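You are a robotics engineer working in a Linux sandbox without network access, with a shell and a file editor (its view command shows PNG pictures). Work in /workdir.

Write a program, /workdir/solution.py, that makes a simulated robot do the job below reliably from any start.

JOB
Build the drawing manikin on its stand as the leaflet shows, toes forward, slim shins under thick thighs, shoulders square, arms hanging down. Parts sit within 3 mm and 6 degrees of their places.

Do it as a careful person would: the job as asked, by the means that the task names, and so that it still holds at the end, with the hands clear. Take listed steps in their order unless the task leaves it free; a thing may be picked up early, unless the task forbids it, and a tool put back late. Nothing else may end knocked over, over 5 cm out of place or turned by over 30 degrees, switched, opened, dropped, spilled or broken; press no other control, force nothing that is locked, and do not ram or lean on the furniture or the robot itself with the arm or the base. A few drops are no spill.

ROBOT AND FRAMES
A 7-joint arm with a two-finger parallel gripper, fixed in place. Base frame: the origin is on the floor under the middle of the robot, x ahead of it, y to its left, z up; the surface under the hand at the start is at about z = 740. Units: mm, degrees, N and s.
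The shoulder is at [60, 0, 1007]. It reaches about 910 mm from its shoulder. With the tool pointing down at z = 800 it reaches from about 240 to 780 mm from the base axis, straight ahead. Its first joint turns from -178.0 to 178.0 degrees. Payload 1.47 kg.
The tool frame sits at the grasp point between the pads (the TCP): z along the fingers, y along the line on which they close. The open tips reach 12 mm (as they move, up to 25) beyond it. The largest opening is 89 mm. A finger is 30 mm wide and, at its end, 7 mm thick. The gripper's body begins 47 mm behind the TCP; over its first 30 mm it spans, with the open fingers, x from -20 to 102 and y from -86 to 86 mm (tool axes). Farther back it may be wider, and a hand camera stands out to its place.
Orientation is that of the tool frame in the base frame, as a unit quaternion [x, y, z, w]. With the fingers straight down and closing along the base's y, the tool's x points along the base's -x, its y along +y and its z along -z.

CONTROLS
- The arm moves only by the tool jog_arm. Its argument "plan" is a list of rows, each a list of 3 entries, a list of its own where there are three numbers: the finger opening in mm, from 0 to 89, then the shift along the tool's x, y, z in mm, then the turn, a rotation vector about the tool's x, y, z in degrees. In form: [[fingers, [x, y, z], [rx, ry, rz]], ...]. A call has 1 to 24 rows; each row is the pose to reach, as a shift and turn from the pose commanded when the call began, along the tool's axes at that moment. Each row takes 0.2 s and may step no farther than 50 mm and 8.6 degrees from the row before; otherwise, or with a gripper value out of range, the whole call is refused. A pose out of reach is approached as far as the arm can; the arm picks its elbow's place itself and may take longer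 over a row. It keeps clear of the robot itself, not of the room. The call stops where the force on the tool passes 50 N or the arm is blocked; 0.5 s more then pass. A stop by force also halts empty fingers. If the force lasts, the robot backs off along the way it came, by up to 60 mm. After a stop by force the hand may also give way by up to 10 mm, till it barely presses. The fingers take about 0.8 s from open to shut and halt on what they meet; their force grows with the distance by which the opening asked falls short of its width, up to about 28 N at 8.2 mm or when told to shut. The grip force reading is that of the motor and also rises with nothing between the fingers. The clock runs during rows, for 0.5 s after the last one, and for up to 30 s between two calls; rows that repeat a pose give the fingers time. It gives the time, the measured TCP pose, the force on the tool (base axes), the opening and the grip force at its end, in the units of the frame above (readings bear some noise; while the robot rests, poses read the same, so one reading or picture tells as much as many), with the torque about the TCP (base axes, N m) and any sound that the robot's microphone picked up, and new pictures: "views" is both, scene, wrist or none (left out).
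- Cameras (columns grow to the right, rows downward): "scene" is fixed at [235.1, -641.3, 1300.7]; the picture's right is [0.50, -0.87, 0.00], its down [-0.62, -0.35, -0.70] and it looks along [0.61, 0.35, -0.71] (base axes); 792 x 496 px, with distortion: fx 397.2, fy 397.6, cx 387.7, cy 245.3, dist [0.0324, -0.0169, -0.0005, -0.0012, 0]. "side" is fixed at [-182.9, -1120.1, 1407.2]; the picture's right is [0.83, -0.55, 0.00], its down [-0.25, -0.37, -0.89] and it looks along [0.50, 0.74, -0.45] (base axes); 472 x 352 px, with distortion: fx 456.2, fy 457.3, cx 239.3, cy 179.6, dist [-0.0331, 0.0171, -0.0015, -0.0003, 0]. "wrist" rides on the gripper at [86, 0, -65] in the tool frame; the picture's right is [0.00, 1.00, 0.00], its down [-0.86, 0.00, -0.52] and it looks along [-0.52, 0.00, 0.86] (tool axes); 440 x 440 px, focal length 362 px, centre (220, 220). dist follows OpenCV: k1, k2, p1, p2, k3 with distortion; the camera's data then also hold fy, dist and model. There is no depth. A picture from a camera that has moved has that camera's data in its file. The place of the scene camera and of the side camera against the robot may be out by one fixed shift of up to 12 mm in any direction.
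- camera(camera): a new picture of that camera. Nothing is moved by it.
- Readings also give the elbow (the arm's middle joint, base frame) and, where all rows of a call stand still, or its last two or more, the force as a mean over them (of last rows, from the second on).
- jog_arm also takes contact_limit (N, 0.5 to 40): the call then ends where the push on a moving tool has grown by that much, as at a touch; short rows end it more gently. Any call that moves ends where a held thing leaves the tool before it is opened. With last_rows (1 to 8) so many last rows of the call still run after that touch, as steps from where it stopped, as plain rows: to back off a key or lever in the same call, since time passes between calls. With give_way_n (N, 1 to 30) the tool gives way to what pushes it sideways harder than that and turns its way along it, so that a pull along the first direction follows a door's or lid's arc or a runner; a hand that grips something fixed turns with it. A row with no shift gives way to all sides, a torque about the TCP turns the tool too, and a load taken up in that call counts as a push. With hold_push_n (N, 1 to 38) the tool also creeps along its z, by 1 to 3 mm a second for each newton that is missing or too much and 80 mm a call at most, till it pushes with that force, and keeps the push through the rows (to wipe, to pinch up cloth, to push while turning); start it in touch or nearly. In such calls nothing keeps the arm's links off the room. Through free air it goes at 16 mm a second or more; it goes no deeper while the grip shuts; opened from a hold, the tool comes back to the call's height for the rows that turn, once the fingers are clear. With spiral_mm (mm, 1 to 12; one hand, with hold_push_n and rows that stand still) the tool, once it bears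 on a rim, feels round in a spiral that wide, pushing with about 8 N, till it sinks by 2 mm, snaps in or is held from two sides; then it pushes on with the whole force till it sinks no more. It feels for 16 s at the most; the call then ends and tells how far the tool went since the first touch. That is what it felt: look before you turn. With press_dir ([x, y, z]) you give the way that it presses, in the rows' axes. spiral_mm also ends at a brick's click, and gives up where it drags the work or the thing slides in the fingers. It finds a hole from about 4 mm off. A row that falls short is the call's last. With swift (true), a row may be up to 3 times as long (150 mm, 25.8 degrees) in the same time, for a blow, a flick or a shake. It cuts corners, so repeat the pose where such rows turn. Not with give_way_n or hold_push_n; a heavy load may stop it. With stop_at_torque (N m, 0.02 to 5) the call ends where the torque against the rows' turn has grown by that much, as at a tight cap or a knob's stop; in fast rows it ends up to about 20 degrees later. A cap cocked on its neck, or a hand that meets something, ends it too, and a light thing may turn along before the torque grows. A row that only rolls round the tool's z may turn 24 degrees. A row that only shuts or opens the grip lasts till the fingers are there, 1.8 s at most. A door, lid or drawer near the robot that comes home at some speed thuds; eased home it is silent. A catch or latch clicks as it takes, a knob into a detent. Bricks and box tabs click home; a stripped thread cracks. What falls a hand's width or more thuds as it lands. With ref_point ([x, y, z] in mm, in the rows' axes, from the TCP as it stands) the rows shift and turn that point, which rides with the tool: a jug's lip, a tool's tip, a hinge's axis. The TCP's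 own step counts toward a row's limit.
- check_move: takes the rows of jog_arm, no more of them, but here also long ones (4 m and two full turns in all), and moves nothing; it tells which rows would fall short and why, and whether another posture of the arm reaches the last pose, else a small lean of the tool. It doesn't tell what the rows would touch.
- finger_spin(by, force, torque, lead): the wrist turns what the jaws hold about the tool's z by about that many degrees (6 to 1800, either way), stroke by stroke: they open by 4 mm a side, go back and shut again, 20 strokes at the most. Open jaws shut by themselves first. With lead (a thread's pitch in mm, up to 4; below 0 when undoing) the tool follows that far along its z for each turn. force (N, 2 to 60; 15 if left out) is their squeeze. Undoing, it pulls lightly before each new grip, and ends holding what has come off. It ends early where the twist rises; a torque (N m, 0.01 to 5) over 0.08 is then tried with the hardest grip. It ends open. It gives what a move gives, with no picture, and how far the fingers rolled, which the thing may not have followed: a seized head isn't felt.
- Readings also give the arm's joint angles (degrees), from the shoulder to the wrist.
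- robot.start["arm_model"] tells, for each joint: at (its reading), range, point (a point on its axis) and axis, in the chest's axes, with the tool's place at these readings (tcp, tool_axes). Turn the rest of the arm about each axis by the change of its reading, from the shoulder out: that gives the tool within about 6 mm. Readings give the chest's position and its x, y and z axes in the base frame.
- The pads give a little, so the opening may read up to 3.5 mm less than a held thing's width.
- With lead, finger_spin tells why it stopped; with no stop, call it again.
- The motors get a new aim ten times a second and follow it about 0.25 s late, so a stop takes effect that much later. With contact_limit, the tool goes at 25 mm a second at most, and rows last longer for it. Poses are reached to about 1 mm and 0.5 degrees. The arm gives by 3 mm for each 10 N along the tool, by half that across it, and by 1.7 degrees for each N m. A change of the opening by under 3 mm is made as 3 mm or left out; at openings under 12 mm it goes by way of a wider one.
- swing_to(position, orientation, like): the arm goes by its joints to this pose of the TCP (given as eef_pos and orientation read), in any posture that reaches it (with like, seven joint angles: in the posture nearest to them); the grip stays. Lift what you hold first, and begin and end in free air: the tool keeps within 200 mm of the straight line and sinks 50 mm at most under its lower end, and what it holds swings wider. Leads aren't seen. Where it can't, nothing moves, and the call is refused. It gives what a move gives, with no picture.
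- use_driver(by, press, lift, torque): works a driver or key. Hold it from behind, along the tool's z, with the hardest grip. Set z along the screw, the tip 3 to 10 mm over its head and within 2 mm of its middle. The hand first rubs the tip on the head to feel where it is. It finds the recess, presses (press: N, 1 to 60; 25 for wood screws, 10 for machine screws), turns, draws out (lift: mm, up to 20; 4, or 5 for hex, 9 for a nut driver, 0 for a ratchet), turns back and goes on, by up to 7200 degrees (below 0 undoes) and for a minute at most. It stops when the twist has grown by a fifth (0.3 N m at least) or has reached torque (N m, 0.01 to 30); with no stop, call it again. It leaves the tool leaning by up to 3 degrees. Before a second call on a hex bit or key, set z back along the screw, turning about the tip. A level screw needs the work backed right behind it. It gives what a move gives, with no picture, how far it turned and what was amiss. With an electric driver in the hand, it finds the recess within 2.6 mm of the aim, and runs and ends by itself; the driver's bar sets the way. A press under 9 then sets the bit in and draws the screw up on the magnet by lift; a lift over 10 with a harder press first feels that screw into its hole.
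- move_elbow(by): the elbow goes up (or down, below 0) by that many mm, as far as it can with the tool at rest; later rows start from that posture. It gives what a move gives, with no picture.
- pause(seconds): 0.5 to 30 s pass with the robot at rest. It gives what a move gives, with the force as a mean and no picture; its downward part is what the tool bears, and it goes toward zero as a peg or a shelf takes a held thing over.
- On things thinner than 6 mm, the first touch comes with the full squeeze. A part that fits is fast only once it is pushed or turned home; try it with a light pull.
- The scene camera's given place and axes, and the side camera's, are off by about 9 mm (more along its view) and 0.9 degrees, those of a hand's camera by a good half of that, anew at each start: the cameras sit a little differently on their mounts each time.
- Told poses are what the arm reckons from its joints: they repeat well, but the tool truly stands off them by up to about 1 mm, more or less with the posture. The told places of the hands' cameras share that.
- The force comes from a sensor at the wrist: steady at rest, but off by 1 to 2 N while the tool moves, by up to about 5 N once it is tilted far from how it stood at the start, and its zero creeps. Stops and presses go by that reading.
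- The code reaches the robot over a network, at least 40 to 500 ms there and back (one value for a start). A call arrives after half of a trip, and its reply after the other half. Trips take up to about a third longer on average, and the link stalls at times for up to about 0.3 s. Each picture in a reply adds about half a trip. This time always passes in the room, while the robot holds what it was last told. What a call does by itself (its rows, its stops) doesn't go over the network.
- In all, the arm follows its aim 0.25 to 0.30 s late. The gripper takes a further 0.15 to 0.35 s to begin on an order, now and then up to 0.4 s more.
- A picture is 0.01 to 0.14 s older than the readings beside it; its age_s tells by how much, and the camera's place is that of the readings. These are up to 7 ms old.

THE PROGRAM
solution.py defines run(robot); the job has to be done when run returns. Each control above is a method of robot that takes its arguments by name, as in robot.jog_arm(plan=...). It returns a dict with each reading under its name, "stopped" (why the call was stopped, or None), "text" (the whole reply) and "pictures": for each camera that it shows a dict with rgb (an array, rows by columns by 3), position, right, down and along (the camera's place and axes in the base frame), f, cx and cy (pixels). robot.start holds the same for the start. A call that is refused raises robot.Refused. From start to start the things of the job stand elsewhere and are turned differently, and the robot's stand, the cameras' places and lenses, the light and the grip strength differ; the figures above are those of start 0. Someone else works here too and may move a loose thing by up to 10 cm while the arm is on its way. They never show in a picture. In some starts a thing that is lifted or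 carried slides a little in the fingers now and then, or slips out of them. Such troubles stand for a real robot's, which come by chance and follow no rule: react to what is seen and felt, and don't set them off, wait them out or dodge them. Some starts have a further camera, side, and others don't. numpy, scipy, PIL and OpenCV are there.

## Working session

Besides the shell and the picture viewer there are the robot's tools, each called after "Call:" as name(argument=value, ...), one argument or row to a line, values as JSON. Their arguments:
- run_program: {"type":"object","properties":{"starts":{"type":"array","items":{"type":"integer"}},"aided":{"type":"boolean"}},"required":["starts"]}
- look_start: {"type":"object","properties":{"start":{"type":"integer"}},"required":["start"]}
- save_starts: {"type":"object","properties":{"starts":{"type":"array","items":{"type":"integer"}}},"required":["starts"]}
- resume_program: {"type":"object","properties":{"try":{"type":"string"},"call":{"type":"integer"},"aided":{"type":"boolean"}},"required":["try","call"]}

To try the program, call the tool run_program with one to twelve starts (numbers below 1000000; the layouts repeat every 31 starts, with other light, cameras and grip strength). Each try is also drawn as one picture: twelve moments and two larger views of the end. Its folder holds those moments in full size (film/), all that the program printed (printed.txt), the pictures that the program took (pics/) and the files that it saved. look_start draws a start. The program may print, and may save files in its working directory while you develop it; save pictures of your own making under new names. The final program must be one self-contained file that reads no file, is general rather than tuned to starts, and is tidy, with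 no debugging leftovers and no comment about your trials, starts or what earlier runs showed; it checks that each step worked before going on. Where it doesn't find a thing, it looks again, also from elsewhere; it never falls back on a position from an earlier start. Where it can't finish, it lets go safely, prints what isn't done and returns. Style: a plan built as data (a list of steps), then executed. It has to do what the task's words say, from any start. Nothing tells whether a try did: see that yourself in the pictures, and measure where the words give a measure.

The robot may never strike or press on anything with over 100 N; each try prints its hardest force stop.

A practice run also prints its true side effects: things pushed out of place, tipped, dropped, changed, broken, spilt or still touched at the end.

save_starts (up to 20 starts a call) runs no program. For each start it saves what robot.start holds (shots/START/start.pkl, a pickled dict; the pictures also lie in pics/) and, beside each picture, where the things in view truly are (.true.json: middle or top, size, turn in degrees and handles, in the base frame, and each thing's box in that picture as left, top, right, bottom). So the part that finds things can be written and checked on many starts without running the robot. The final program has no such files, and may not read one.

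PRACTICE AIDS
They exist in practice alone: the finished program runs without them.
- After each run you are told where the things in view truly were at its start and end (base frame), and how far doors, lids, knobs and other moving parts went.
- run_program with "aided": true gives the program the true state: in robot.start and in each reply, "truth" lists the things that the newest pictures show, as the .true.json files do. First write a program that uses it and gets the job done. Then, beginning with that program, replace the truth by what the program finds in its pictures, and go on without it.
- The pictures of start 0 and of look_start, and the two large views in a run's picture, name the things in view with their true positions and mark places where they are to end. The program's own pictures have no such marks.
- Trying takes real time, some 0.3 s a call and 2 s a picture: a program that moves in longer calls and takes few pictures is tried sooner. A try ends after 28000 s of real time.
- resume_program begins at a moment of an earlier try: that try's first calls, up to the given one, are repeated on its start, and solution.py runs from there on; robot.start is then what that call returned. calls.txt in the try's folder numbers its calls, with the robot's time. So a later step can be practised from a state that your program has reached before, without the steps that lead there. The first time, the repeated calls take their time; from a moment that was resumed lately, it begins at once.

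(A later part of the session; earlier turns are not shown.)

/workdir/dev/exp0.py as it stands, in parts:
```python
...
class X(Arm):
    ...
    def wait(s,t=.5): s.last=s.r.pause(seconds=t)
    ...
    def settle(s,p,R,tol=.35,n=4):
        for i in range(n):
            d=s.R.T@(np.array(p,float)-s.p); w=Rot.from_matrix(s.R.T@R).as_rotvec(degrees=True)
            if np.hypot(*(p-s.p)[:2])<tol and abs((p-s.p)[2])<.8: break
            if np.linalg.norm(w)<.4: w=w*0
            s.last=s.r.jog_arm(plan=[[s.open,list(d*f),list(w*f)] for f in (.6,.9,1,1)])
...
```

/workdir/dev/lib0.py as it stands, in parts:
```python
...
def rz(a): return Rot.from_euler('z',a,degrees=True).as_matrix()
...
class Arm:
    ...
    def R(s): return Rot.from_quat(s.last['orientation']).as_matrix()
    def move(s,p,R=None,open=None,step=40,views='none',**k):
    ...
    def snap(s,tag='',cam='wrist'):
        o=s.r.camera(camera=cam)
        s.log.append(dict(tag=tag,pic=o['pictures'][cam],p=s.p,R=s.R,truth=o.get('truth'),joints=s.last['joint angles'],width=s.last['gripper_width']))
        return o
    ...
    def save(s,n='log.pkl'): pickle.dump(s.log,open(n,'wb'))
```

View /tmp/a.png

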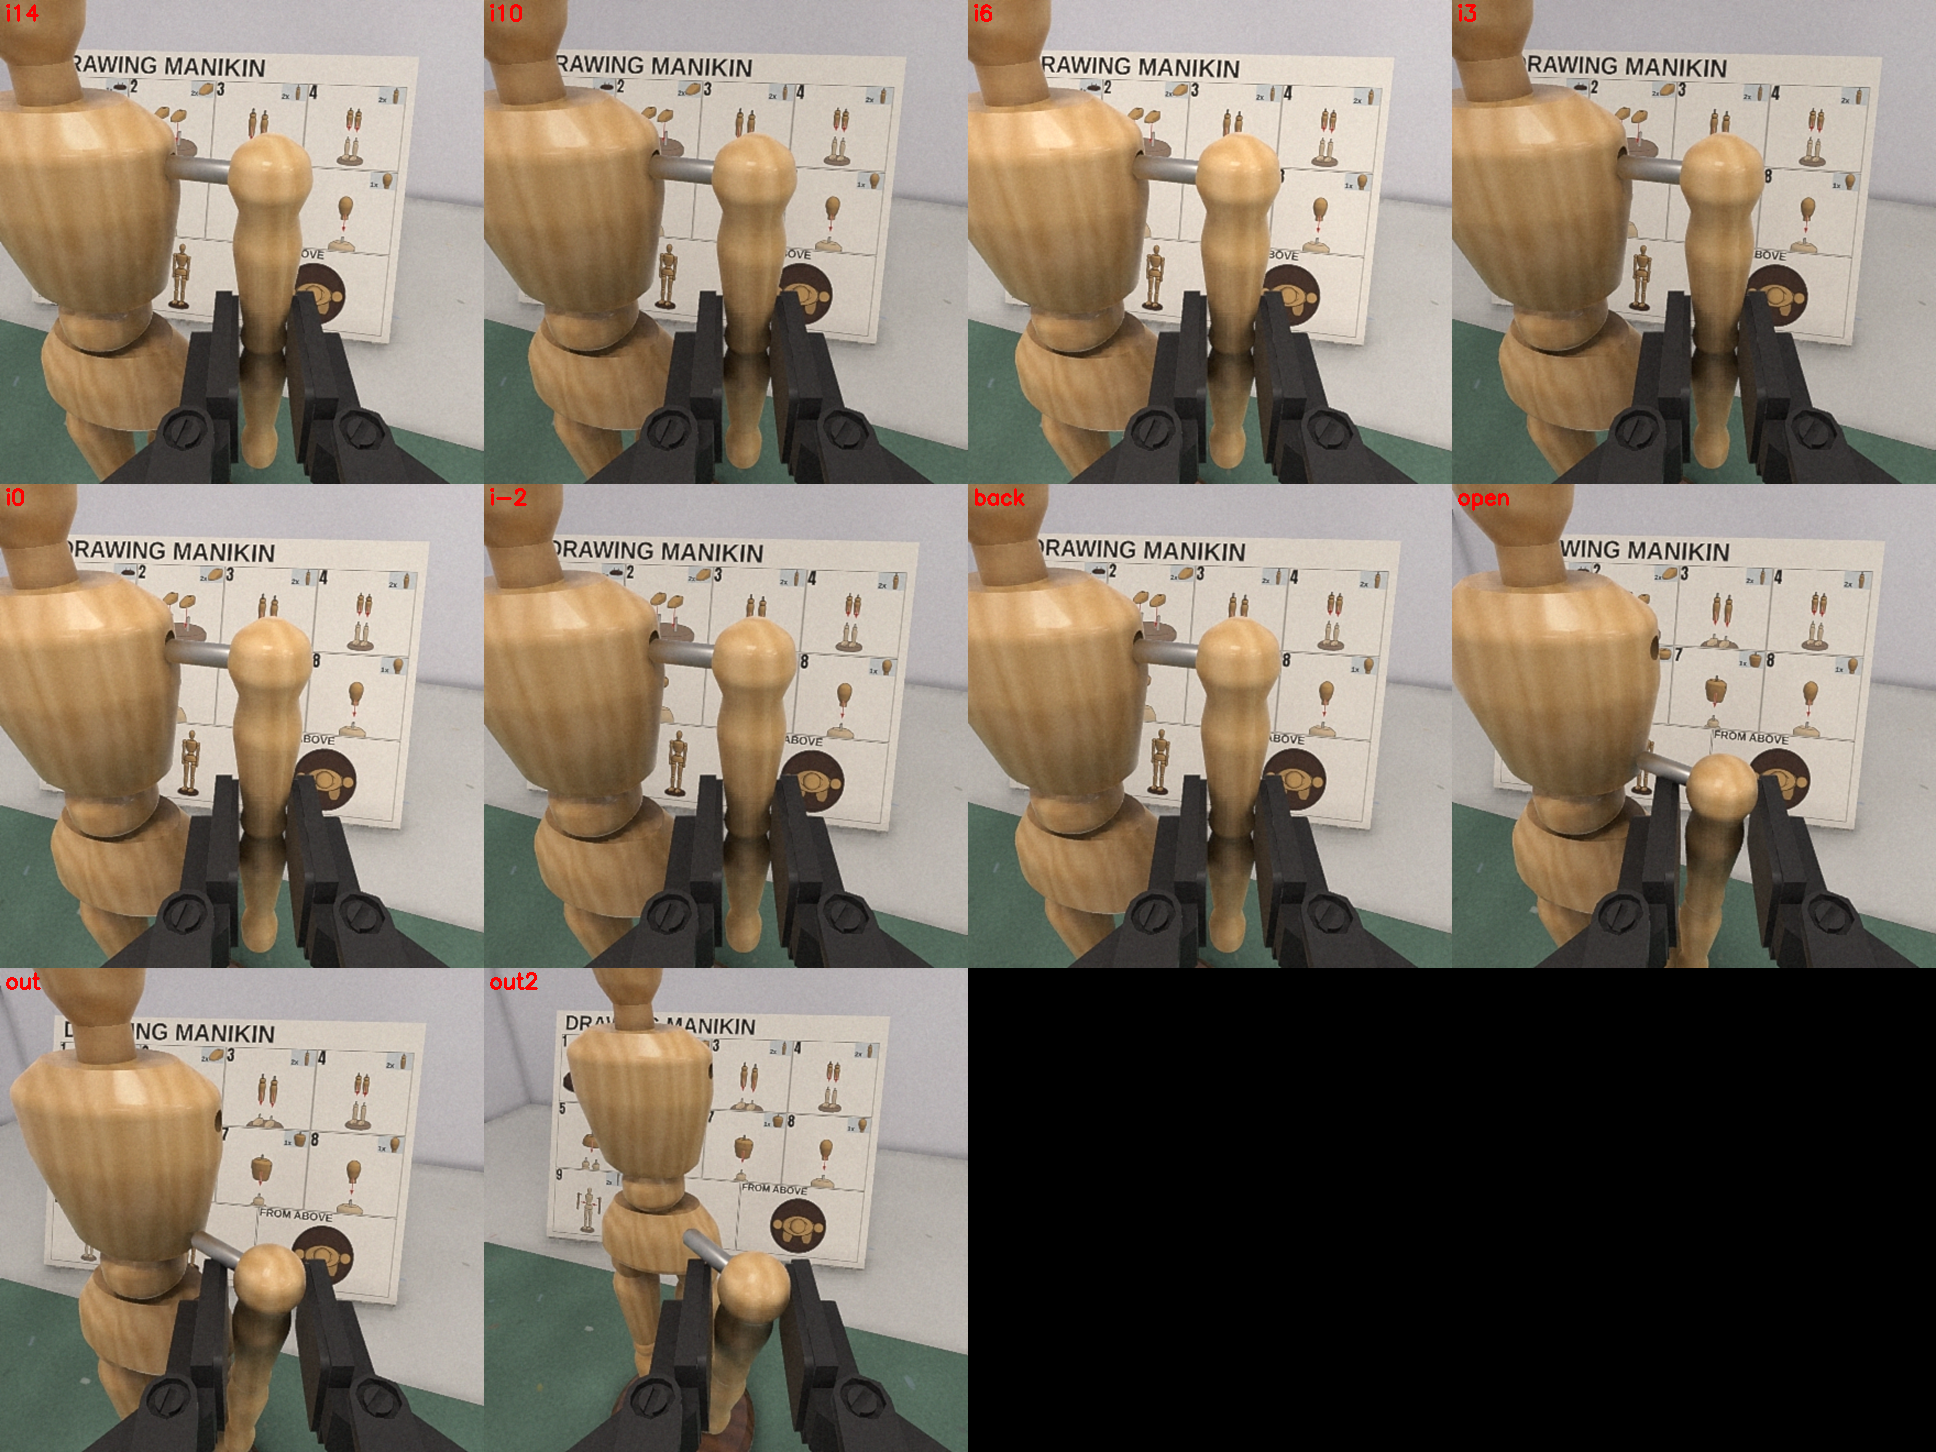

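```bash
cd /workdir; cat dev/lib0.py dev/kin0.py dev/exp0.py > solution.py; cat >> solution.py <<'E'
def run(robot):
    a=X(robot); a.open=0
    a.wait(.5)
    try:
        P=np.array([439.77,-223.43,980.96]); Rd=a.R; e=rz(94)@[-1,0,0]; Z=np.array([0,0,1.]); f=np.cross(e,Z)
        B=np.array([e,f,Z])
        def tr(tag):
            o=a.snap(tag); T={t['name'][8:]:t for t in o['truth']}; c=T['chest']; print(tag,B@(a.p-P),'chest',c['centre'],c['yaw'],c['tilt'],'F',a.last['ft_force'])
        def path(pts):
            a.last=a.r.jog_arm(plan=[[0,list(a.R.T@(P+np.array(q)@B-a.p)),[0,0,0]] for q in pts])
        for dz,df in [(1,0),(2,0),(3,0),(1,1),(1,-1),(1.5,2),(1.5,-2)]:
            a.move(P+e*19+Z*dz+f*df,Rd,step=3); a.settle(P+e*19+Z*dz+f*df,Rd); tr(f'a{dz},{df}')
            path([(d,df,dz) for d in np.linspace(18,6,10)]); tr(f'b{dz},{df}')
        a.move(P+e*19,Rd,step=3); tr('x')
        path([(d,0,-1) for d in np.linspace(18,10,8)]); tr('low')
        path([(10,0,z) for z in np.linspace(-1,3,10)]); tr('up')
        path([(10,0,z) for z in np.linspace(3,1,6)]); tr('mid')
    finally: a.save()
E
```

```text
(no output)
```

Call:
resume_program(
  try="013_start0",
  call=293,
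  aided=true,
)

```text
start 0: the program ran to its end; ended at 487 s after 53 calls; force stops 0; side effects: manikin arm is still touched; picture: runs/015_start0/film.png
truly, at the start (base frame, mm): manikin stand middle [458.0, -176.0, 774.0], turned 94.0 degrees; manikin foot middle [310.0, 126.0, 757.0], turned -130.0 degrees; manikin shin middle [404.0, 42.0, 791.0], turned 139.0 degrees; manikin thigh middle [295.0, 29.0, 795.0], turned -84.0 degrees; manikin foot middle [404.0, -459.0, 757.0], turned 100.0 degrees; manikin shin middle [330.0, -166.0, 791.0], turned 21.0 degrees; manikin thigh middle [584.0, -65.0, 795.0], turned -3.0 degrees; manikin hips middle [454.0, 19.0, 783.0], turned -85.0 degrees; manikin waist ball middle [442.0, 213.0, 759.0], turned 168.0 degrees; manikin chest middle [540.0, -409.0, 787.0], turned 141.0 degrees; manikin head middle [578.0, -288.0, 775.0], turned -145.0 degrees; manikin arm middle [434.0, 264.0, 757.0], turned 91.0 degrees; manikin arm middle [452.0, -509.0, 757.0], turned -89.0 degrees; manikin work board middle [441.0, -123.0, 750.0], turned -89.0 degrees; manikin leaflet middle [764.0, -80.0, 873.0], turned -80.0 degrees
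truly, at the end (base frame, mm): manikin stand middle [457.0, -174.0, 774.0], turned 94.0 degrees; manikin foot middle [471.0, -193.0, 777.0], turned 93.0 degrees; manikin shin middle [455.0, -155.0, 827.0], turned 132.0 degrees; manikin thigh middle [456.0, -157.0, 901.0], turned -89.0 degrees; manikin foot middle [468.0, -154.0, 777.0], turned 93.0 degrees; manikin shin middle [459.0, -195.0, 827.0], turned 16.0 degrees; manikin thigh middle [459.0, -197.0, 901.0], turned -9.0 degrees; manikin hips middle [457.0, -178.0, 967.0], turned -86.0 degrees; manikin waist ball middle [457.0, -178.0, 977.0], turned 162.0 degrees; manikin chest middle [456.0, -176.0, 1026.0], turned 92.0 degrees; manikin head middle [456.0, -173.0, 1076.0], turned -152.0 degrees; manikin arm middle [434.0, 261.0, 755.0], turned 91.0 degrees; manikin arm middle [458.0, -220.0, 978.0], turned -86.0 degrees; manikin work board middle [441.0, -123.0, 750.0], turned -89.0 degrees; manikin leaflet middle [764.0, -80.0, 873.0], turned -80.0 degrees
a1,0 [18.46  0.76  1.74] chest [457.0, -175.0, 1025.0] 94.0 0 F [0.9, -2.1, -0.3]
b1,0 [ 6.9  -0.25  0.44] chest [457.0, -167.0, 1025.0] 94.0 2 F [0.9, -2.3, -0.4]
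a2,0 [18.28  0.55  2.64] chest [457.0, -174.0, 1025.0] 94.0 0 F [1.0, -2.4, -0.4]
b2,0 [ 6.28 -1.3   1.44] chest [457.0, -167.0, 1025.0] 94.0 2 F [0.9, -2.4, -0.7]
a3,0 [18.82 -0.12  2.34] chest [457.0, -174.0, 1025.0] 94.0 0 F [1.1, -2.1, -0.5]
b3,0 [ 5.89 -0.12  3.44] chest [456.0, -166.0, 1025.0] 94.0 2 F [0.7, -2.5, -0.4]
a1,1 [19.14  1.11  1.14] chest [457.0, -174.0, 1025.0] 94.0 0 F [0.8, -2.1, -0.5]
b1,1 [6.62 0.93 0.74] chest [457.0, -166.0, 1025.0] 94.0 2 F [0.7, -2.7, -0.5]
a1,-1 [18.97 -0.71  0.34] chest [457.0, -174.0, 1025.0] 94.0 0 F [0.8, -2.3, -1.0]
b1,-1 [ 5.28 -1.37  1.64] chest [457.0, -166.0, 1025.0] 94.0 2 F [0.7, -2.2, -0.6]
a1.5,2 [19.09  1.81  1.14] chest [457.0, -174.0, 1025.0] 93.0 0 F [1.0, -2.4, -0.6]
b1.5,2 [5.82 2.38 2.14] chest [456.0, -166.0, 1025.0] 93.0 2 F [0.8, -2.5, -0.5]
a1.5,-2 [18.51 -1.34  1.84] chest [457.0, -174.0, 1025.0] 93.0 0 F [0.7, -2.2, -0.7]
b1.5,-2 [ 6.97 -2.65  1.34] chest [457.0, -167.0, 1025.0] 93.0 1 F [0.7, -2.3, -0.8]
x [18.28  0.45  0.34] chest [457.0, -174.0, 1025.0] 93.0 0 F [0.9, -2.1, -0.5]
low [ 9.96  0.47 -1.06] chest [456.0, -174.0, 1025.0] 93.0 0 F [1.0, -2.4, -0.6]
up [ 9.53 -0.57  2.34] chest [457.0, -175.0, 1026.0] 93.0 4 F [0.7, -2.0, -1.7]
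mid [11.1  -0.06  2.24] chest [456.0, -176.0, 1026.0] 93.0 3 F [1.0, -2.3, -1.5]
```

```bash
cd /workdir; python3 - <<'E'
import pickle,cv2,numpy as np
L=pickle.load(open('runs/015_start0/log.pkl','rb'))+pickle.load(open('runs/014_start0/log.pkl','rb'))[:1]
ims=[]
for l in L:
    im=l['pic']['rgb'][120:210,125:245,::-1]; im=cv2.resize(im,None,fx=4,fy=4,interpolation=cv2.INTER_CUBIC).copy(); cv2.putText(im,l['tag'],(5,20),0,.7,(0,0,255),2); ims.append(im)
while len(ims)%4: ims.append(ims[0]*0)
cv2.imwrite('/tmp/a.png',np.vstack([np.hstack(ims[i:i+4]) for i in range(0,len(ims),4)]))
E
```

```text
(no output)
```

View /tmp/a.png

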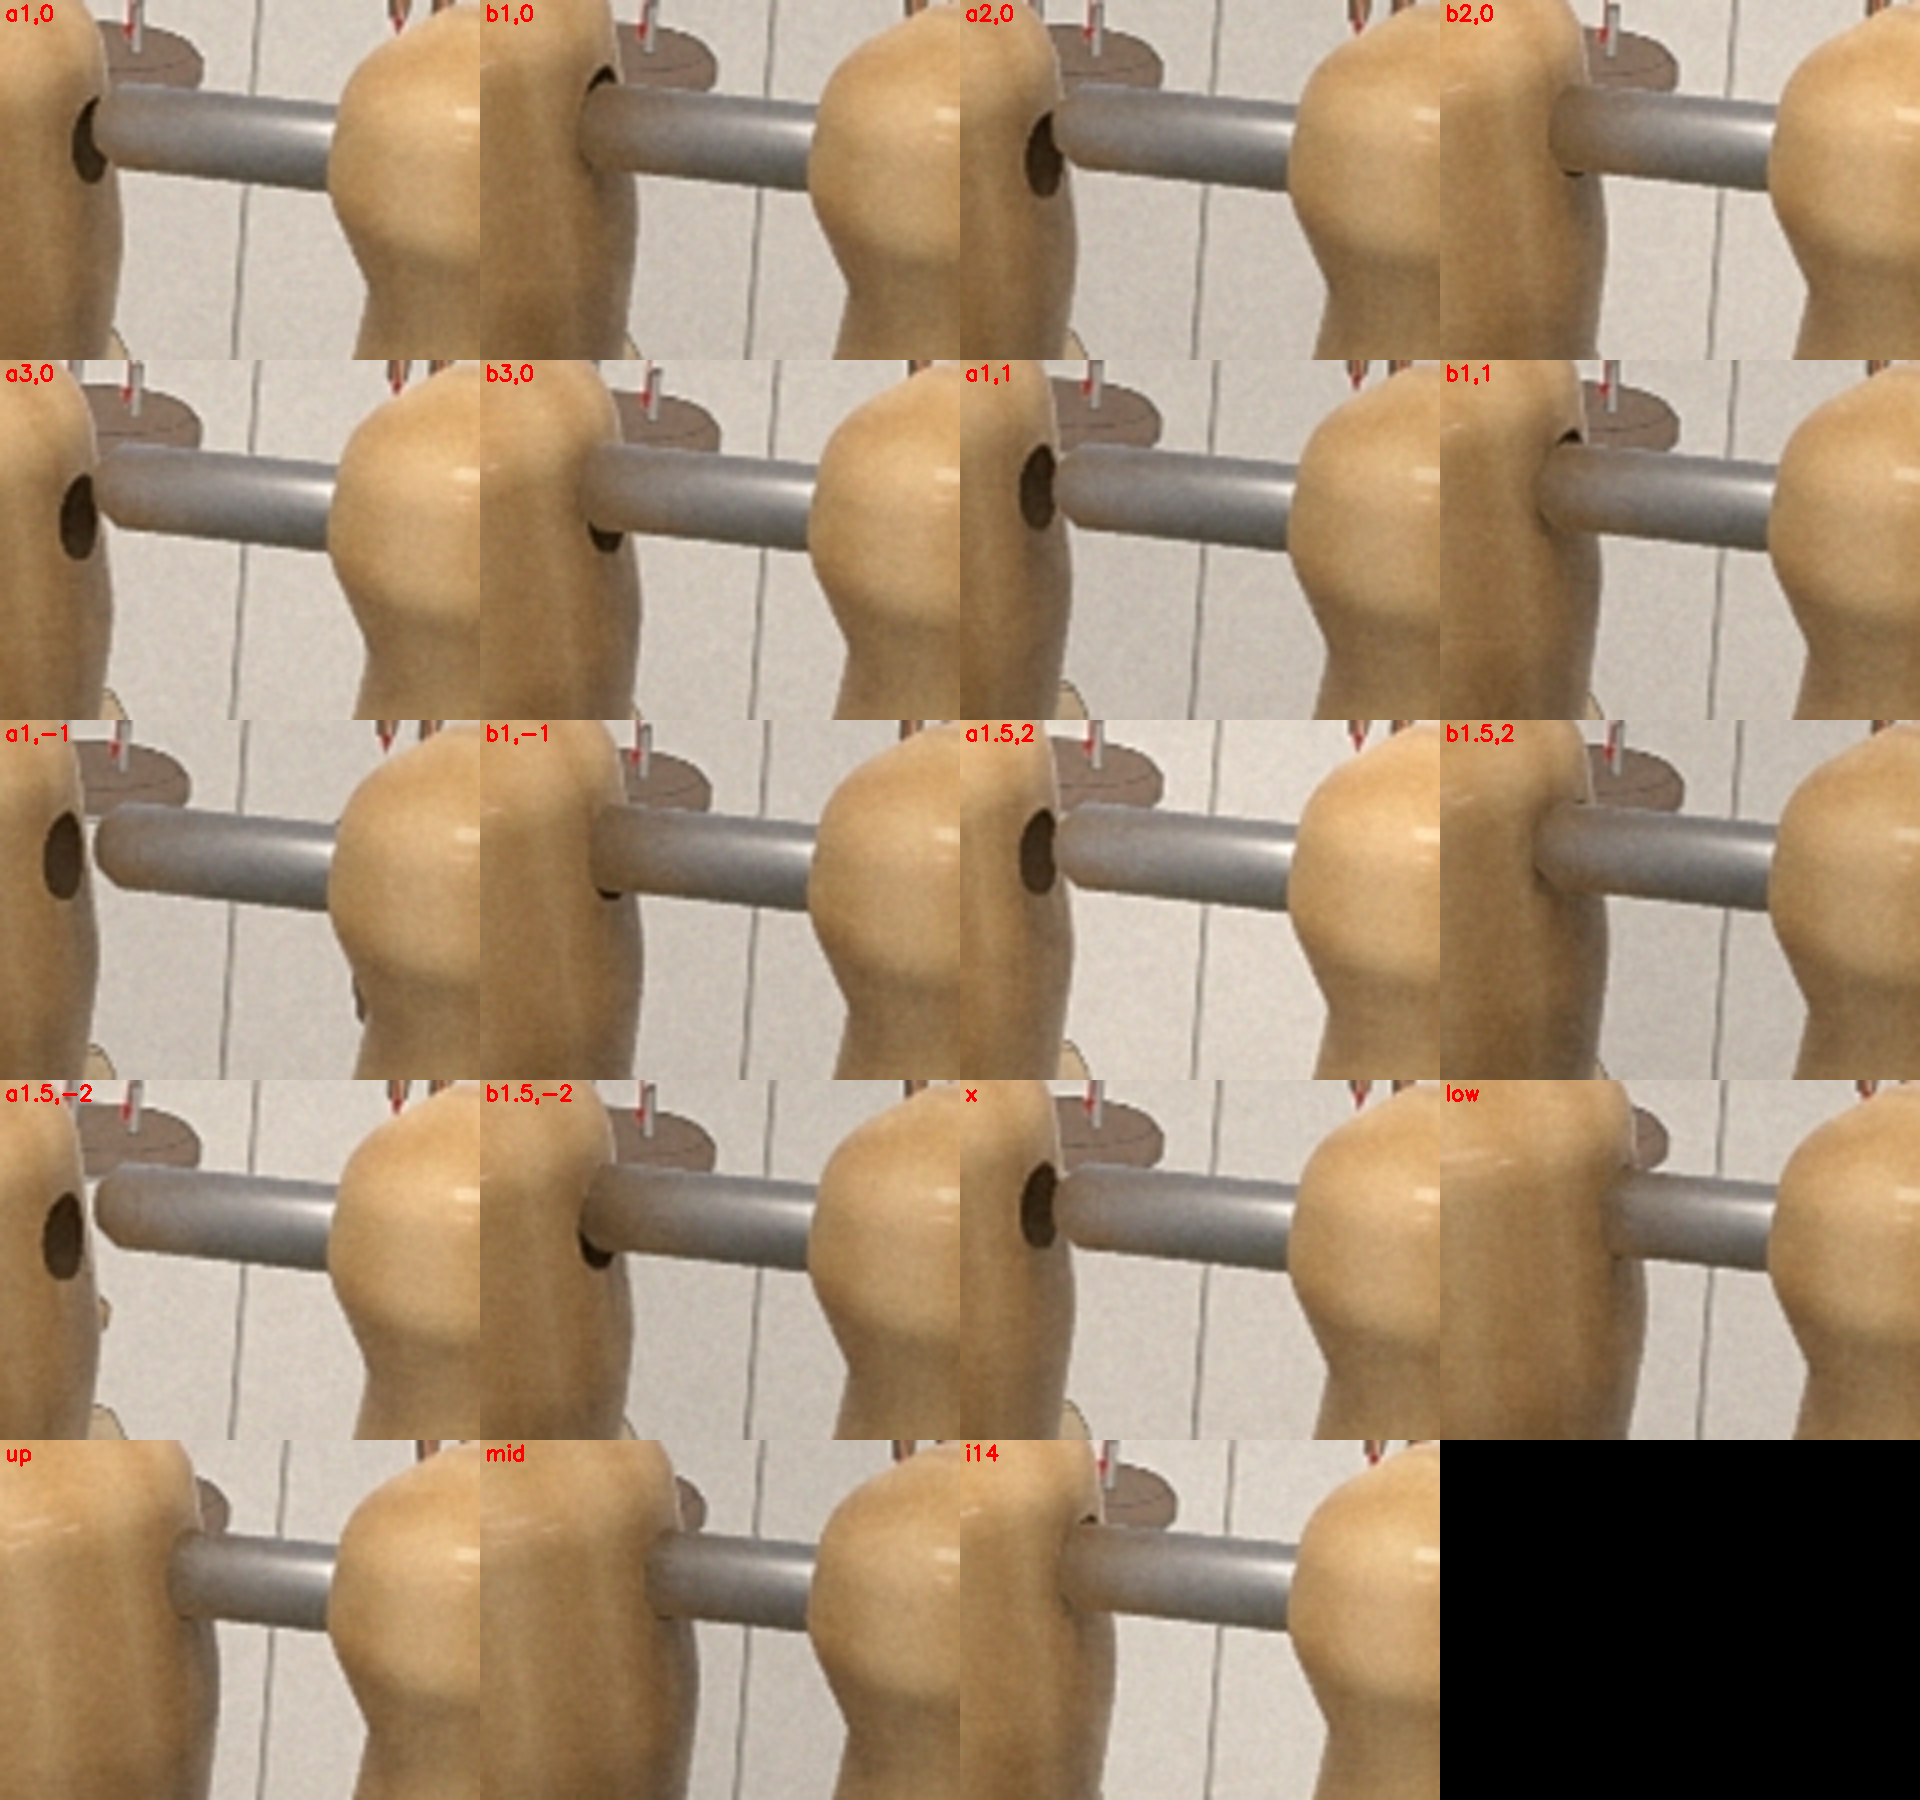

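```bash
cd /workdir; cat dev/lib0.py dev/kin0.py dev/exp0.py > solution.py; cat >> solution.py <<'E'
def run(robot):
    a=X(robot); a.open=0
    a.wait(.5)
    try:
        P=np.array([439.77,-223.43,980.96]); Rd=a.R; e=rz(94)@[-1,0,0]; Z=np.array([0,0,1.]); f=np.cross(e,Z)
        B=np.array([e,f,Z])
        def tr(tag):
            o=a.snap(tag); T={t['name'][8:]:t for t in o['truth']}; c=T['chest']; print(tag,B@(a.p-P),'chest',c['centre'],c['yaw'],c['tilt'],'F',a.last['ft_force']); return c['centre'][1]<-172.5
        def path(pts):
            a.last=a.r.jog_arm(plan=[[0,list(a.R.T@(P+np.array(q)@B-a.p)),[0,0,0]] for q in pts])
        for df,dz in [(0,-1),(0,-1),(0,0),(0,-2),(0,1),(1.5,-1),(-1.5,-1),(3,-1),(-3,-1),(0,-3)]:
            a.move(P+e*19+Z*dz+f*df,Rd,step=2); a.settle(P+e*19+Z*dz+f*df,Rd); print(); tr(f'a{df},{dz}')
            path([(d,df,dz) for d in np.linspace(18,10,8)]); 
            if tr(f'b{df},{dz}'): continue
            t=np.arange(1,25)/24
            path([(10,df+1.2*np.sin(2*np.pi*s*2)*min(1,4*s,4-4*s),dz+1.5*np.cos(2*np.pi*s*2)*min(1,4*s,4-4*s)) for s in t]); tr(f'c{df},{dz}')
    finally: a.save()
E
```

```text
(no output)
```

Call:
resume_program(
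  try="013_start0",
  call=293,
  aided=true,
)

```text
start 0: the program ran to its end; ended at 564 s after 87 calls; force stops 0; side effects: manikin arm is still touched; picture: runs/016_start0/film.png
truly, at the start (base frame, mm): manikin stand middle [458.0, -176.0, 774.0], turned 94.0 degrees; manikin foot middle [310.0, 126.0, 757.0], turned -130.0 degrees; manikin shin middle [404.0, 42.0, 791.0], turned 139.0 degrees; manikin thigh middle [295.0, 29.0, 795.0], turned -84.0 degrees; manikin foot middle [404.0, -459.0, 757.0], turned 100.0 degrees; manikin shin middle [330.0, -166.0, 791.0], turned 21.0 degrees; manikin thigh middle [584.0, -65.0, 795.0], turned -3.0 degrees; manikin hips middle [454.0, 19.0, 783.0], turned -85.0 degrees; manikin waist ball middle [442.0, 213.0, 759.0], turned 168.0 degrees; manikin chest middle [540.0, -409.0, 787.0], turned 141.0 degrees; manikin head middle [578.0, -288.0, 775.0], turned -145.0 degrees; manikin arm middle [434.0, 264.0, 757.0], turned 91.0 degrees; manikin arm middle [452.0, -509.0, 757.0], turned -89.0 degrees; manikin work board middle [441.0, -123.0, 750.0], turned -89.0 degrees; manikin leaflet middle [764.0, -80.0, 873.0], turned -80.0 degrees
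truly, at the end (base frame, mm): manikin stand middle [457.0, -174.0, 774.0], turned 94.0 degrees; manikin foot middle [471.0, -193.0, 777.0], turned 93.0 degrees; manikin shin middle [456.0, -153.0, 827.0], turned 132.0 degrees; manikin thigh middle [456.0, -151.0, 901.0], turned -89.0 degrees; manikin foot middle [468.0, -153.0, 777.0], turned 93.0 degrees; manikin shin middle [459.0, -193.0, 827.0], turned 16.0 degrees; manikin thigh middle [458.0, -191.0, 901.0], turned -9.0 degrees; manikin hips middle [457.0, -170.0, 967.0], turned -86.0 degrees; manikin waist ball middle [457.0, -169.0, 977.0], turned 161.0 degrees; manikin chest middle [457.0, -169.0, 1025.0], turned 93.0 degrees; manikin head middle [457.0, -169.0, 1075.0], turned -153.0 degrees; manikin arm middle [434.0, 261.0, 755.0], turned 91.0 degrees; manikin arm middle [458.0, -219.0, 973.0], turned -86.0 degrees; manikin work board middle [441.0, -123.0, 750.0], turned -89.0 degrees; manikin leaflet middle [764.0, -80.0, 873.0], turned -80.0 degrees
8.46  0.76 -0.06] chest [457.0, -175.0, 1025.0] 94.0 0 F [0.8, -2.4, -0.3]
b0,-1 [10.74 -0.58 -1.46] chest [457.0, -170.0, 1025.0] 94.0 1 F [0.8, -2.4, -0.7]
c0,-1 [ 9.11  1.21 -1.16] chest [457.0, -169.0, 1025.0] 94.0 0 F [1.0, -2.3, -0.8]

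a0,-1 [19.1   0.3  -0.46] chest [457.0, -174.0, 1025.0] 94.0 0 F [1.1, -2.2, -0.8]
b0,-1 [ 9.74 -0.65 -1.56] chest [457.0, -169.0, 1025.0] 94.0 0 F [1.1, -2.5, -0.5]
c0,-1 [10.69  0.02 -0.96] chest [457.0, -170.0, 1025.0] 94.0 0 F [0.8, -2.2, -0.4]

a0,0 [19.29  0.32 -0.16] chest [457.0, -174.0, 1025.0] 94.0 0 F [0.8, -2.4, -0.8]
b0,0 [ 9.93  0.87 -0.06] chest [457.0, -169.0, 1025.0] 93.0 0 F [0.8, -2.1, -0.6]
c0,0 [10.07 -1.03 -0.06] chest [457.0, -175.0, 1025.0] 93.0 1 F [1.0, -2.1, -1.0]

a0,-2 [18.12 -0.07 -1.56] chest [457.0, -175.0, 1025.0] 93.0 0 F [0.7, -2.3, -0.5]
b0,-2 [11.08  0.24 -2.66] chest [457.0, -171.0, 1025.0] 93.0 1 F [0.7, -2.9, -0.6]
c0,-2 [ 9.89  0.06 -1.16] chest [456.0, -169.0, 1025.0] 93.0 1 F [0.7, -2.4, -0.5]

a0,1 [19.21  0.11  0.64] chest [456.0, -169.0, 1025.0] 93.0 1 F [0.8, -2.1, -0.7]
b0,1 [9.88 0.16 1.14] chest [456.0, -169.0, 1025.0] 93.0 1 F [1.0, -2.1, -0.5]
c0,1 [ 9.84 -0.65  0.84] chest [456.0, -169.0, 1025.0] 93.0 1 F [0.6, -2.5, -0.5]

a1.5,-1 [18.8   1.69 -1.56] chest [456.0, -169.0, 1025.0] 93.0 1 F [0.7, -2.1, -0.8]
b1.5,-1 [ 9.36  1.93 -0.56] chest [456.0, -169.0, 1025.0] 93.0 1 F [0.7, -2.4, -0.6]
c1.5,-1 [ 9.95  0.57 -1.66] chest [456.0, -169.0, 1025.0] 93.0 1 F [0.3, -2.0, -0.6]

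a-1.5,-1 [19.3  -1.19 -0.96] chest [456.0, -169.0, 1025.0] 93.0 1 F [0.7, -2.2, -0.5]
b-1.5,-1 [10.53 -1.9  -1.26] chest [456.0, -169.0, 1025.0] 93.0 1 F [0.6, -2.5, -0.5]
c-1.5,-1 [ 9.7  -1.56 -0.96] chest [457.0, -174.0, 1025.0] 93.0 0 F [1.0, -2.1, -0.5]

a3,-1 [18.84  2.59 -1.26] chest [457.0, -174.0, 1025.0] 93.0 0 F [0.8, -2.5, -0.4]
b3,-1 [ 9.36  3.33 -1.16] chest [457.0, -169.0, 1025.0] 93.0 1 F [0.6, -2.4, -0.7]
c3,-1 [11.18  3.06 -1.36] chest [457.0, -171.0, 1025.0] 92.0 0 F [0.6, -2.5, -0.6]

a-3,-1 [19.03 -3.01 -0.76] chest [457.0, -174.0, 1025.0] 92.0 0 F [0.7, -1.8, -0.5]
b-3,-1 [10.31 -3.02 -1.16] chest [457.0, -170.0, 1025.0] 93.0 0 F [0.9, -2.6, -0.6]
c-3,-1 [ 9.68 -2.66 -0.26] chest [456.0, -169.0, 1025.0] 93.0 0 F [0.7, -2.3, -0.5]

a0,-3 [18.82 -0.12 -3.66] chest [458.0, -174.0, 1025.0] 93.0 0 F [0.7, -2.2, -0.7]
b0,-3 [10.12 -0.33 -2.86] chest [457.0, -170.0, 1025.0] 93.0 0 F [0.7, -2.4, -0.7]
c0,-3 [10.09  0.07 -3.06] chest [457.0, -169.0, 1025.0] 93.0 0 F [0.8, -2.5, -0.3]
```

```bash
cd /workdir; cat > dev/crop.py <<'E'
import sys,pickle,cv2,numpy as np
# crop.py log x0 y0 x1 y1 scale cols
L=pickle.load(open(sys.argv[1],'rb')); x0,y0,x1,y1=map(int,sys.argv[2:6]); s=float(sys.argv[6]); n=int(sys.argv[7]); ims=[]
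for l in L:
    if l['pic']['rgb'].shape[0]!=440: continue
    im=l['pic']['rgb'][y0:y1,x0:x1,::-1]; im=cv2.resize(im,None,fx=s,fy=s,interpolation=cv2.INTER_CUBIC).copy(); cv2.putText(im,l['tag'],(5,20),0,.7,(0,0,255),2); ims.append(im)
while len(ims)%n: ims.append(ims[0]*0)
cv2.imwrite('/tmp/a.png',np.vstack([np.hstack(ims[i:i+n]) for i in range(0,len(ims),n)]))
E
python3 dev/crop.py runs/016_start0/log.pkl 125 125 205 195 4 6
```

```text
(no output)
```

View /tmp/a.png

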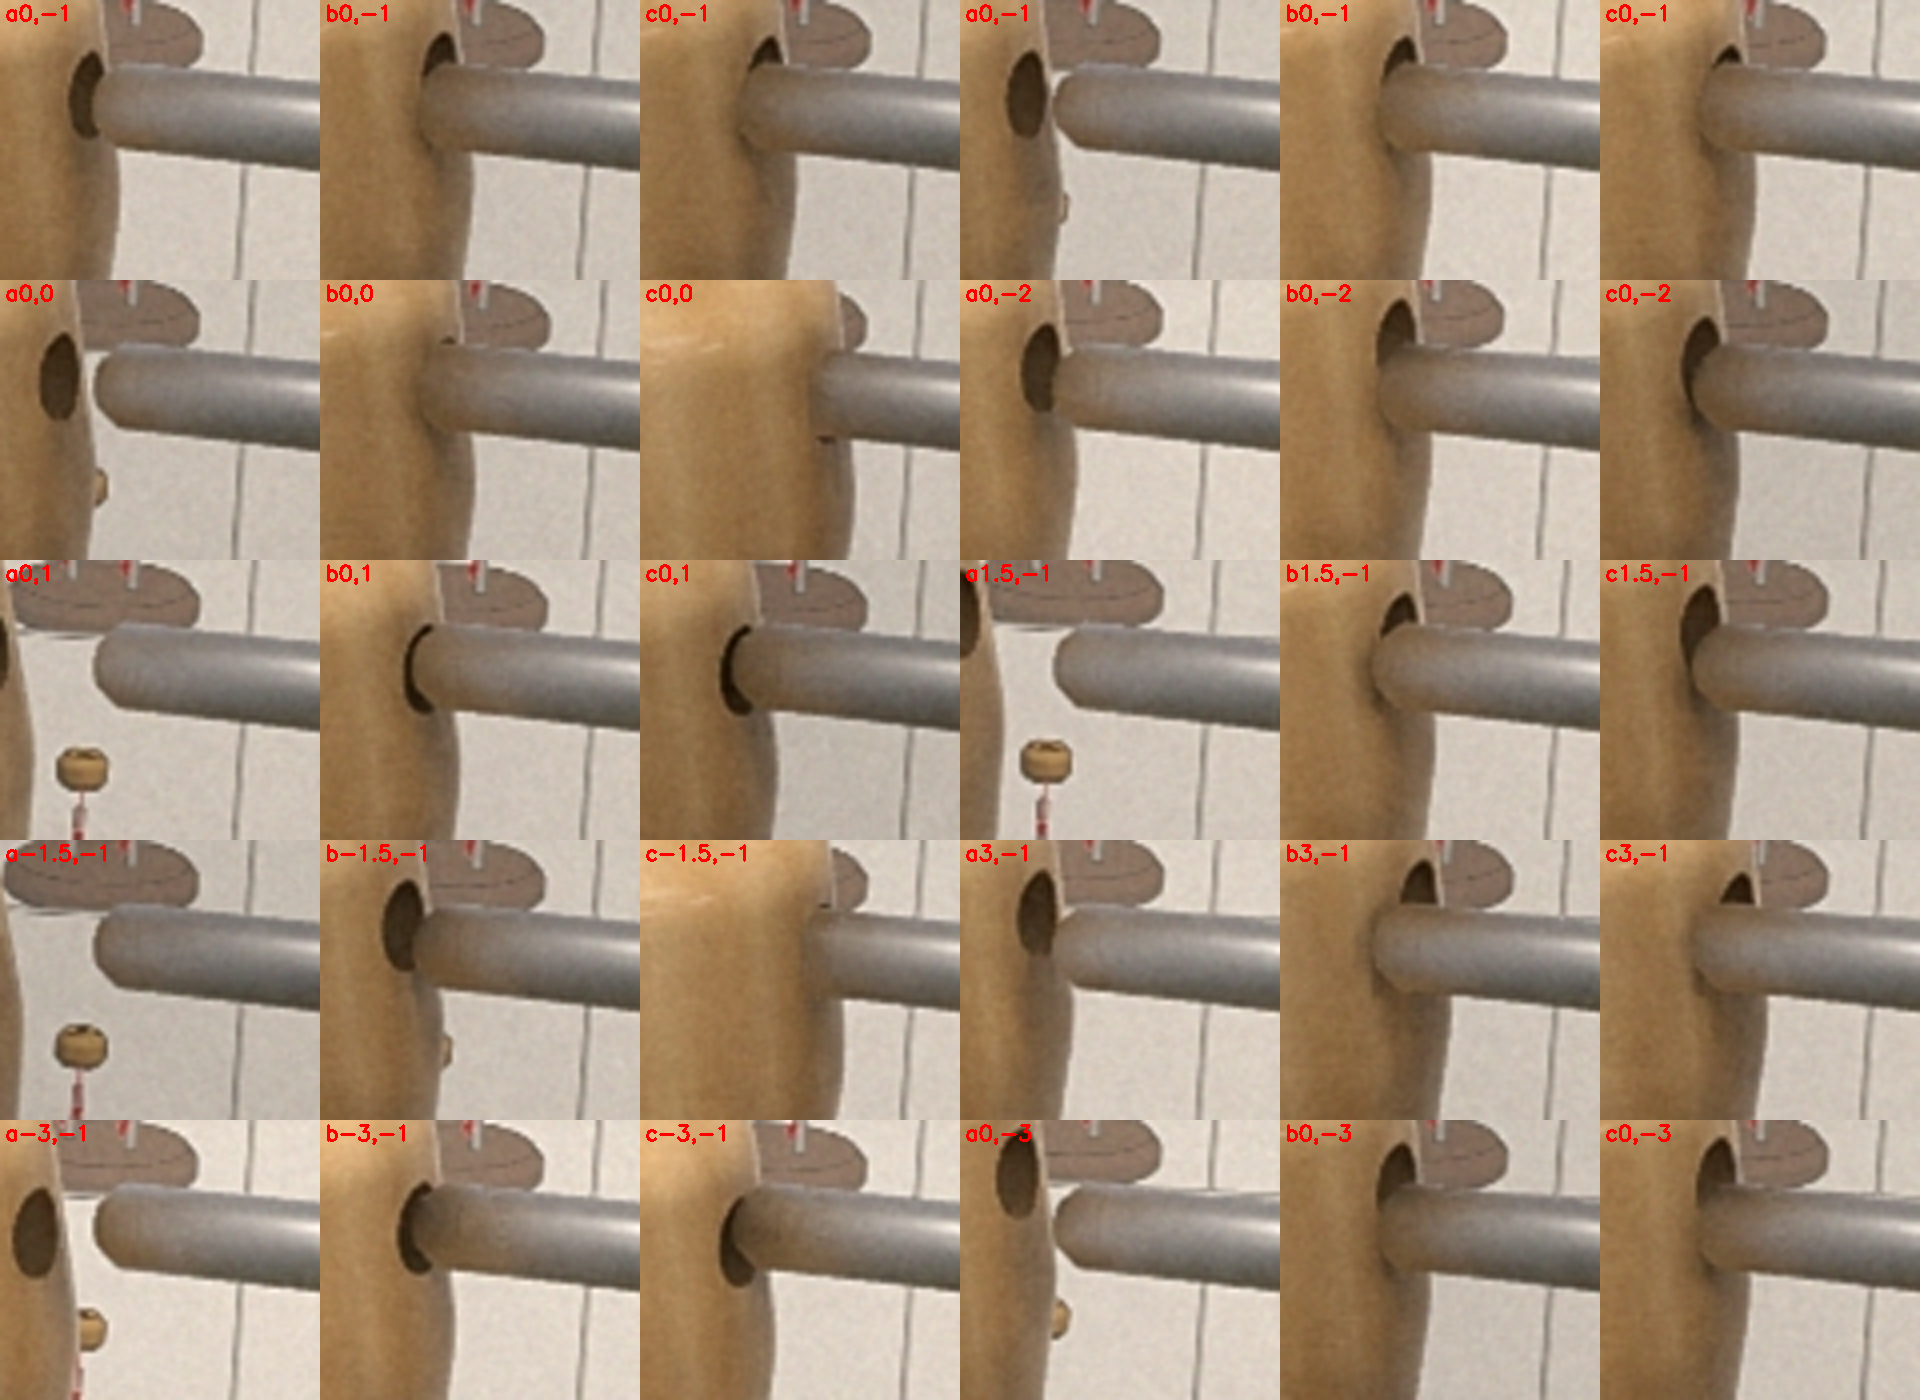

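```bash
cd /workdir; cat dev/lib0.py dev/kin0.py dev/exp0.py > dev/base0.py; cat >> dev/base0.py <<'E'
def armtest(robot):
    a=X(robot); a.open=0
    a.wait(.5)
    P=np.array([439.77,-223.43,980.96]); Rd=a.R; e=rz(94)@[-1,0,0]; Z=np.array([0,0,1.]); f=np.cross(e,Z)
    B=np.array([e,f,Z])
    def tr(tag):
        o=a.snap(tag); T={t['name'][8:]:t for t in o['truth']}; c=T['chest']; d=(B@(a.p-P))[0]; dep=14.3-d-(c['centre'][1]+174.4)
        print(tag,B@(a.p-P),'chest',c['centre'],c['yaw'],c['tilt'],'depth %.0f'%dep,'Fz',a.last['ft_force'][2],'STOP' if a.last['stopped'] else ''); return dep>2.5
    def path(pts,**k):
        a.last=a.r.jog_arm(plan=[[a.open,list(a.R.T@(P+np.array(q)@B-a.p)),[0,0,0]] for q in pts],**k)
    def go(q): p=P+np.array(q)@B; a.move(p,Rd,step=2); a.settle(p,Rd)
    return a,tr,path,go,(lambda:B@(a.p-P))
E
cp dev/base0.py solution.py; cat >> solution.py <<'E'
def run(robot):
    a,tr,path,go,at=armtest(robot)
    try:
        for df in (-1,0,-2,1,-3,-1):
            go((19,df,4)); print(); tr(f'a{df}')
            path([(d,df,4) for d in np.linspace(18,5,8)]); tr(f'b{df}')
            path([(5,df,z) for z in np.linspace(4,-2,20)],contact_limit=1.5); tr(f'c{df}')
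            q=at(); path([(d,q[1],q[2]+.5) for d in np.linspace(6,19,6)])
        for df,dz in [(-1,0),(-1,.7),(0,.5),(-2,.5),(-1,-.7)]:
            go((22,df,dz)); print(); tr(f'a{df},{dz}')
            path([(5,df,dz)]); tr(f's{df},{dz}')
            path([(d,df,dz) for d in np.linspace(6,19,6)])
    finally: a.save()
E
```

```text
(no output)
```

Call:
resume_program(
  try="013_start0",
  call=293,
  aided=true,
)

```text
start 0: the program ran to its end; ended at 553 s after 95 calls; force stops 0; side effects: manikin arm is still touched; picture: runs/017_start0/film.png
truly, at the start (base frame, mm): manikin stand middle [458.0, -176.0, 774.0], turned 94.0 degrees; manikin foot middle [310.0, 126.0, 757.0], turned -130.0 degrees; manikin shin middle [404.0, 42.0, 791.0], turned 139.0 degrees; manikin thigh middle [295.0, 29.0, 795.0], turned -84.0 degrees; manikin foot middle [404.0, -459.0, 757.0], turned 100.0 degrees; manikin shin middle [330.0, -166.0, 791.0], turned 21.0 degrees; manikin thigh middle [584.0, -65.0, 795.0], turned -3.0 degrees; manikin hips middle [454.0, 19.0, 783.0], turned -85.0 degrees; manikin waist ball middle [442.0, 213.0, 759.0], turned 168.0 degrees; manikin chest middle [540.0, -409.0, 787.0], turned 141.0 degrees; manikin head middle [578.0, -288.0, 775.0], turned -145.0 degrees; manikin arm middle [434.0, 264.0, 757.0], turned 91.0 degrees; manikin arm middle [452.0, -509.0, 757.0], turned -89.0 degrees; manikin work board middle [441.0, -123.0, 750.0], turned -89.0 degrees; manikin leaflet middle [764.0, -80.0, 873.0], turned -80.0 degrees
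truly, at the end (base frame, mm): manikin stand middle [457.0, -174.0, 774.0], turned 94.0 degrees; manikin foot middle [471.0, -193.0, 777.0], turned 94.0 degrees; manikin shin middle [456.0, -154.0, 827.0], turned 135.0 degrees; manikin thigh middle [455.0, -154.0, 901.0], turned -94.0 degrees; manikin foot middle [468.0, -154.0, 777.0], turned 93.0 degrees; manikin shin middle [459.0, -194.0, 827.0], turned 18.0 degrees; manikin thigh middle [459.0, -194.0, 901.0], turned -8.0 degrees; manikin hips middle [457.0, -174.0, 967.0], turned -84.0 degrees; manikin waist ball middle [457.0, -174.0, 977.0], turned 163.0 degrees; manikin chest middle [457.0, -174.0, 1025.0], turned 94.0 degrees; manikin head middle [457.0, -174.0, 1075.0], turned -151.0 degrees; manikin arm middle [434.0, 261.0, 755.0], turned 91.0 degrees; manikin arm middle [459.0, -228.0, 974.0], turned -86.0 degrees; manikin work board middle [441.0, -123.0, 750.0], turned -89.0 degrees; manikin leaflet middle [764.0, -80.0, 873.0], turned -80.0 degrees

a-1 [19.13 -0.2   3.54] chest [457.0, -175.0, 1025.0] 94.0 0 depth -4 Fz -0.5 
b-1 [ 4.38 -1.43  4.24] chest [456.0, -165.0, 1025.0] 94.0 3 depth 1 Fz -0.5 
c-1 [ 5.96 -1.12 -1.46] chest [457.0, -175.0, 1025.0] 94.0 0 depth 9 Fz 0.3 

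a0 [18.7   0.18  4.64] chest [457.0, -174.0, 1025.0] 93.0 0 depth -5 Fz -0.5 
b0 [ 4.89 -0.09  3.24] chest [456.0, -165.0, 1025.0] 93.0 2 depth 0 Fz -0.8 
c0 [ 5.19 -0.17 -1.06] chest [456.0, -175.0, 1025.0] 92.0 0 depth 10 Fz 0.0 

a-2 [19.28 -2.39  4.84] chest [457.0, -175.0, 1025.0] 92.0 0 depth -4 Fz -0.8 
b-2 [ 4.98 -1.39  4.24] chest [456.0, -165.0, 1025.0] 92.0 2 depth -0 Fz -0.5 
c-2 [ 5.21 -1.87 -1.46] chest [457.0, -174.0, 1025.0] 93.0 1 depth 9 Fz 0.4 STOP

a1 [19.04  1.1   4.34] chest [457.0, -174.0, 1025.0] 94.0 0 depth -5 Fz -1.0 
b1 [5.57 0.26 3.84] chest [457.0, -165.0, 1025.0] 94.0 2 depth -1 Fz 0.0 
c1 [ 5.12  0.83 -1.56] chest [456.0, -165.0, 1025.0] 94.0 0 depth -0 Fz 0.0 

a-3 [19.19 -2.5   3.74] chest [457.0, -174.0, 1025.0] 94.0 0 depth -5 Fz -0.5 
b-3 [ 5.   -3.09  4.54] chest [456.0, -165.0, 1025.0] 94.0 1 depth -0 Fz -0.7 
c-3 [ 5.22 -3.37 -1.86] chest [455.0, -165.0, 1025.0] 94.0 1 depth -0 Fz -0.6 

a-1 [19.29 -0.99  3.64] chest [457.0, -174.0, 1025.0] 94.0 0 depth -5 Fz -0.6 
b-1 [ 5.04 -0.78  4.54] chest [456.0, -165.0, 1025.0] 94.0 1 depth -0 Fz -0.3 
c-1 [ 5.26 -1.17 -1.26] chest [457.0, -174.0, 1025.0] 94.0 1 depth 9 Fz 0.4 STOP

a-1,0 [22.29 -0.88 -0.26] chest [457.0, -174.0, 1025.0] 93.0 0 depth -8 Fz -0.8 
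s-1,0 [ 4.15 -0.94  0.54] chest [457.0, -173.0, 1025.0] 93.0 2 depth 9 Fz -0.8 

a-1,0.7 [22.19 -0.88  0.74] chest [457.0, -185.0, 1026.0] 94.0 0 depth 3 Fz -1.1 
s-1,0.7 [ 4.54 -0.92  0.34] chest [457.0, -173.0, 1025.0] 94.0 2 depth 8 Fz -0.7 

a0,0.5 [22.04 -0.19  0.84] chest [457.0, -187.0, 1026.0] 94.0 0 depth 5 Fz -1.3 
s0,0.5 [ 5.01 -0.38  0.14] chest [456.0, -173.0, 1025.0] 94.0 1 depth 8 Fz -0.5 

a-2,0.5 [21.9  -2.51  0.04] chest [458.0, -186.0, 1026.0] 95.0 1 depth 4 Fz -1.1 
s-2,0.5 [ 4.48 -1.42  0.74] chest [457.0, -173.0, 1025.0] 95.0 2 depth 8 Fz -0.9 

a-1,-0.7 [22.28 -0.78 -0.56] chest [457.0, -174.0, 1025.0] 95.0 0 depth -8 Fz -0.5 
s-1,-0.7 [ 4.77 -1.2  -0.56] chest [456.0, -166.0, 1025.0] 94.0 1 depth 1 Fz 0.8
```

```bash
cd /workdir; cat runs/017_start0/printed.txt | head -20; python3 dev/crop.py runs/017_start0/log.pkl 125 125 205 195 4 6
```

```text
a-1 [19.13 -0.2   3.54] chest [457.0, -175.0, 1025.0] 94.0 0 depth -4 Fz -0.5 
b-1 [ 4.38 -1.43  4.24] chest [456.0, -165.0, 1025.0] 94.0 3 depth 1 Fz -0.5 
c-1 [ 5.96 -1.12 -1.46] chest [457.0, -175.0, 1025.0] 94.0 0 depth 9 Fz 0.3 

a0 [18.7   0.18  4.64] chest [457.0, -174.0, 1025.0] 93.0 0 depth -5 Fz -0.5 
b0 [ 4.89 -0.09  3.24] chest [456.0, -165.0, 1025.0] 93.0 2 depth 0 Fz -0.8 
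c0 [ 5.19 -0.17 -1.06] chest [456.0, -175.0, 1025.0] 92.0 0 depth 10 Fz 0.0 

a-2 [19.28 -2.39  4.84] chest [457.0, -175.0, 1025.0] 92.0 0 depth -4 Fz -0.8 
b-2 [ 4.98 -1.39  4.24] chest [456.0, -165.0, 1025.0] 92.0 2 depth -0 Fz -0.5 
c-2 [ 5.21 -1.87 -1.46] chest [457.0, -174.0, 1025.0] 93.0 1 depth 9 Fz 0.4 STOP

a1 [19.04  1.1   4.34] chest [457.0, -174.0, 1025.0] 94.0 0 depth -5 Fz -1.0 
b1 [5.57 0.26 3.84] chest [457.0, -165.0, 1025.0] 94.0 2 depth -1 Fz 0.0 
c1 [ 5.12  0.83 -1.56] chest [456.0, -165.0, 1025.0] 94.0 0 depth -0 Fz 0.0 

a-3 [19.19 -2.5   3.74] chest [457.0, -174.0, 1025.0] 94.0 0 depth -5 Fz -0.5 
b-3 [ 5.   -3.09  4.54] chest [456.0, -165.0, 1025.0] 94.0 1 depth -0 Fz -0.7 
c-3 [ 5.22 -3.37 -1.86] chest [455.0, -165.0, 1025.0] 94.0 1 depth -0 Fz -0.6 
```

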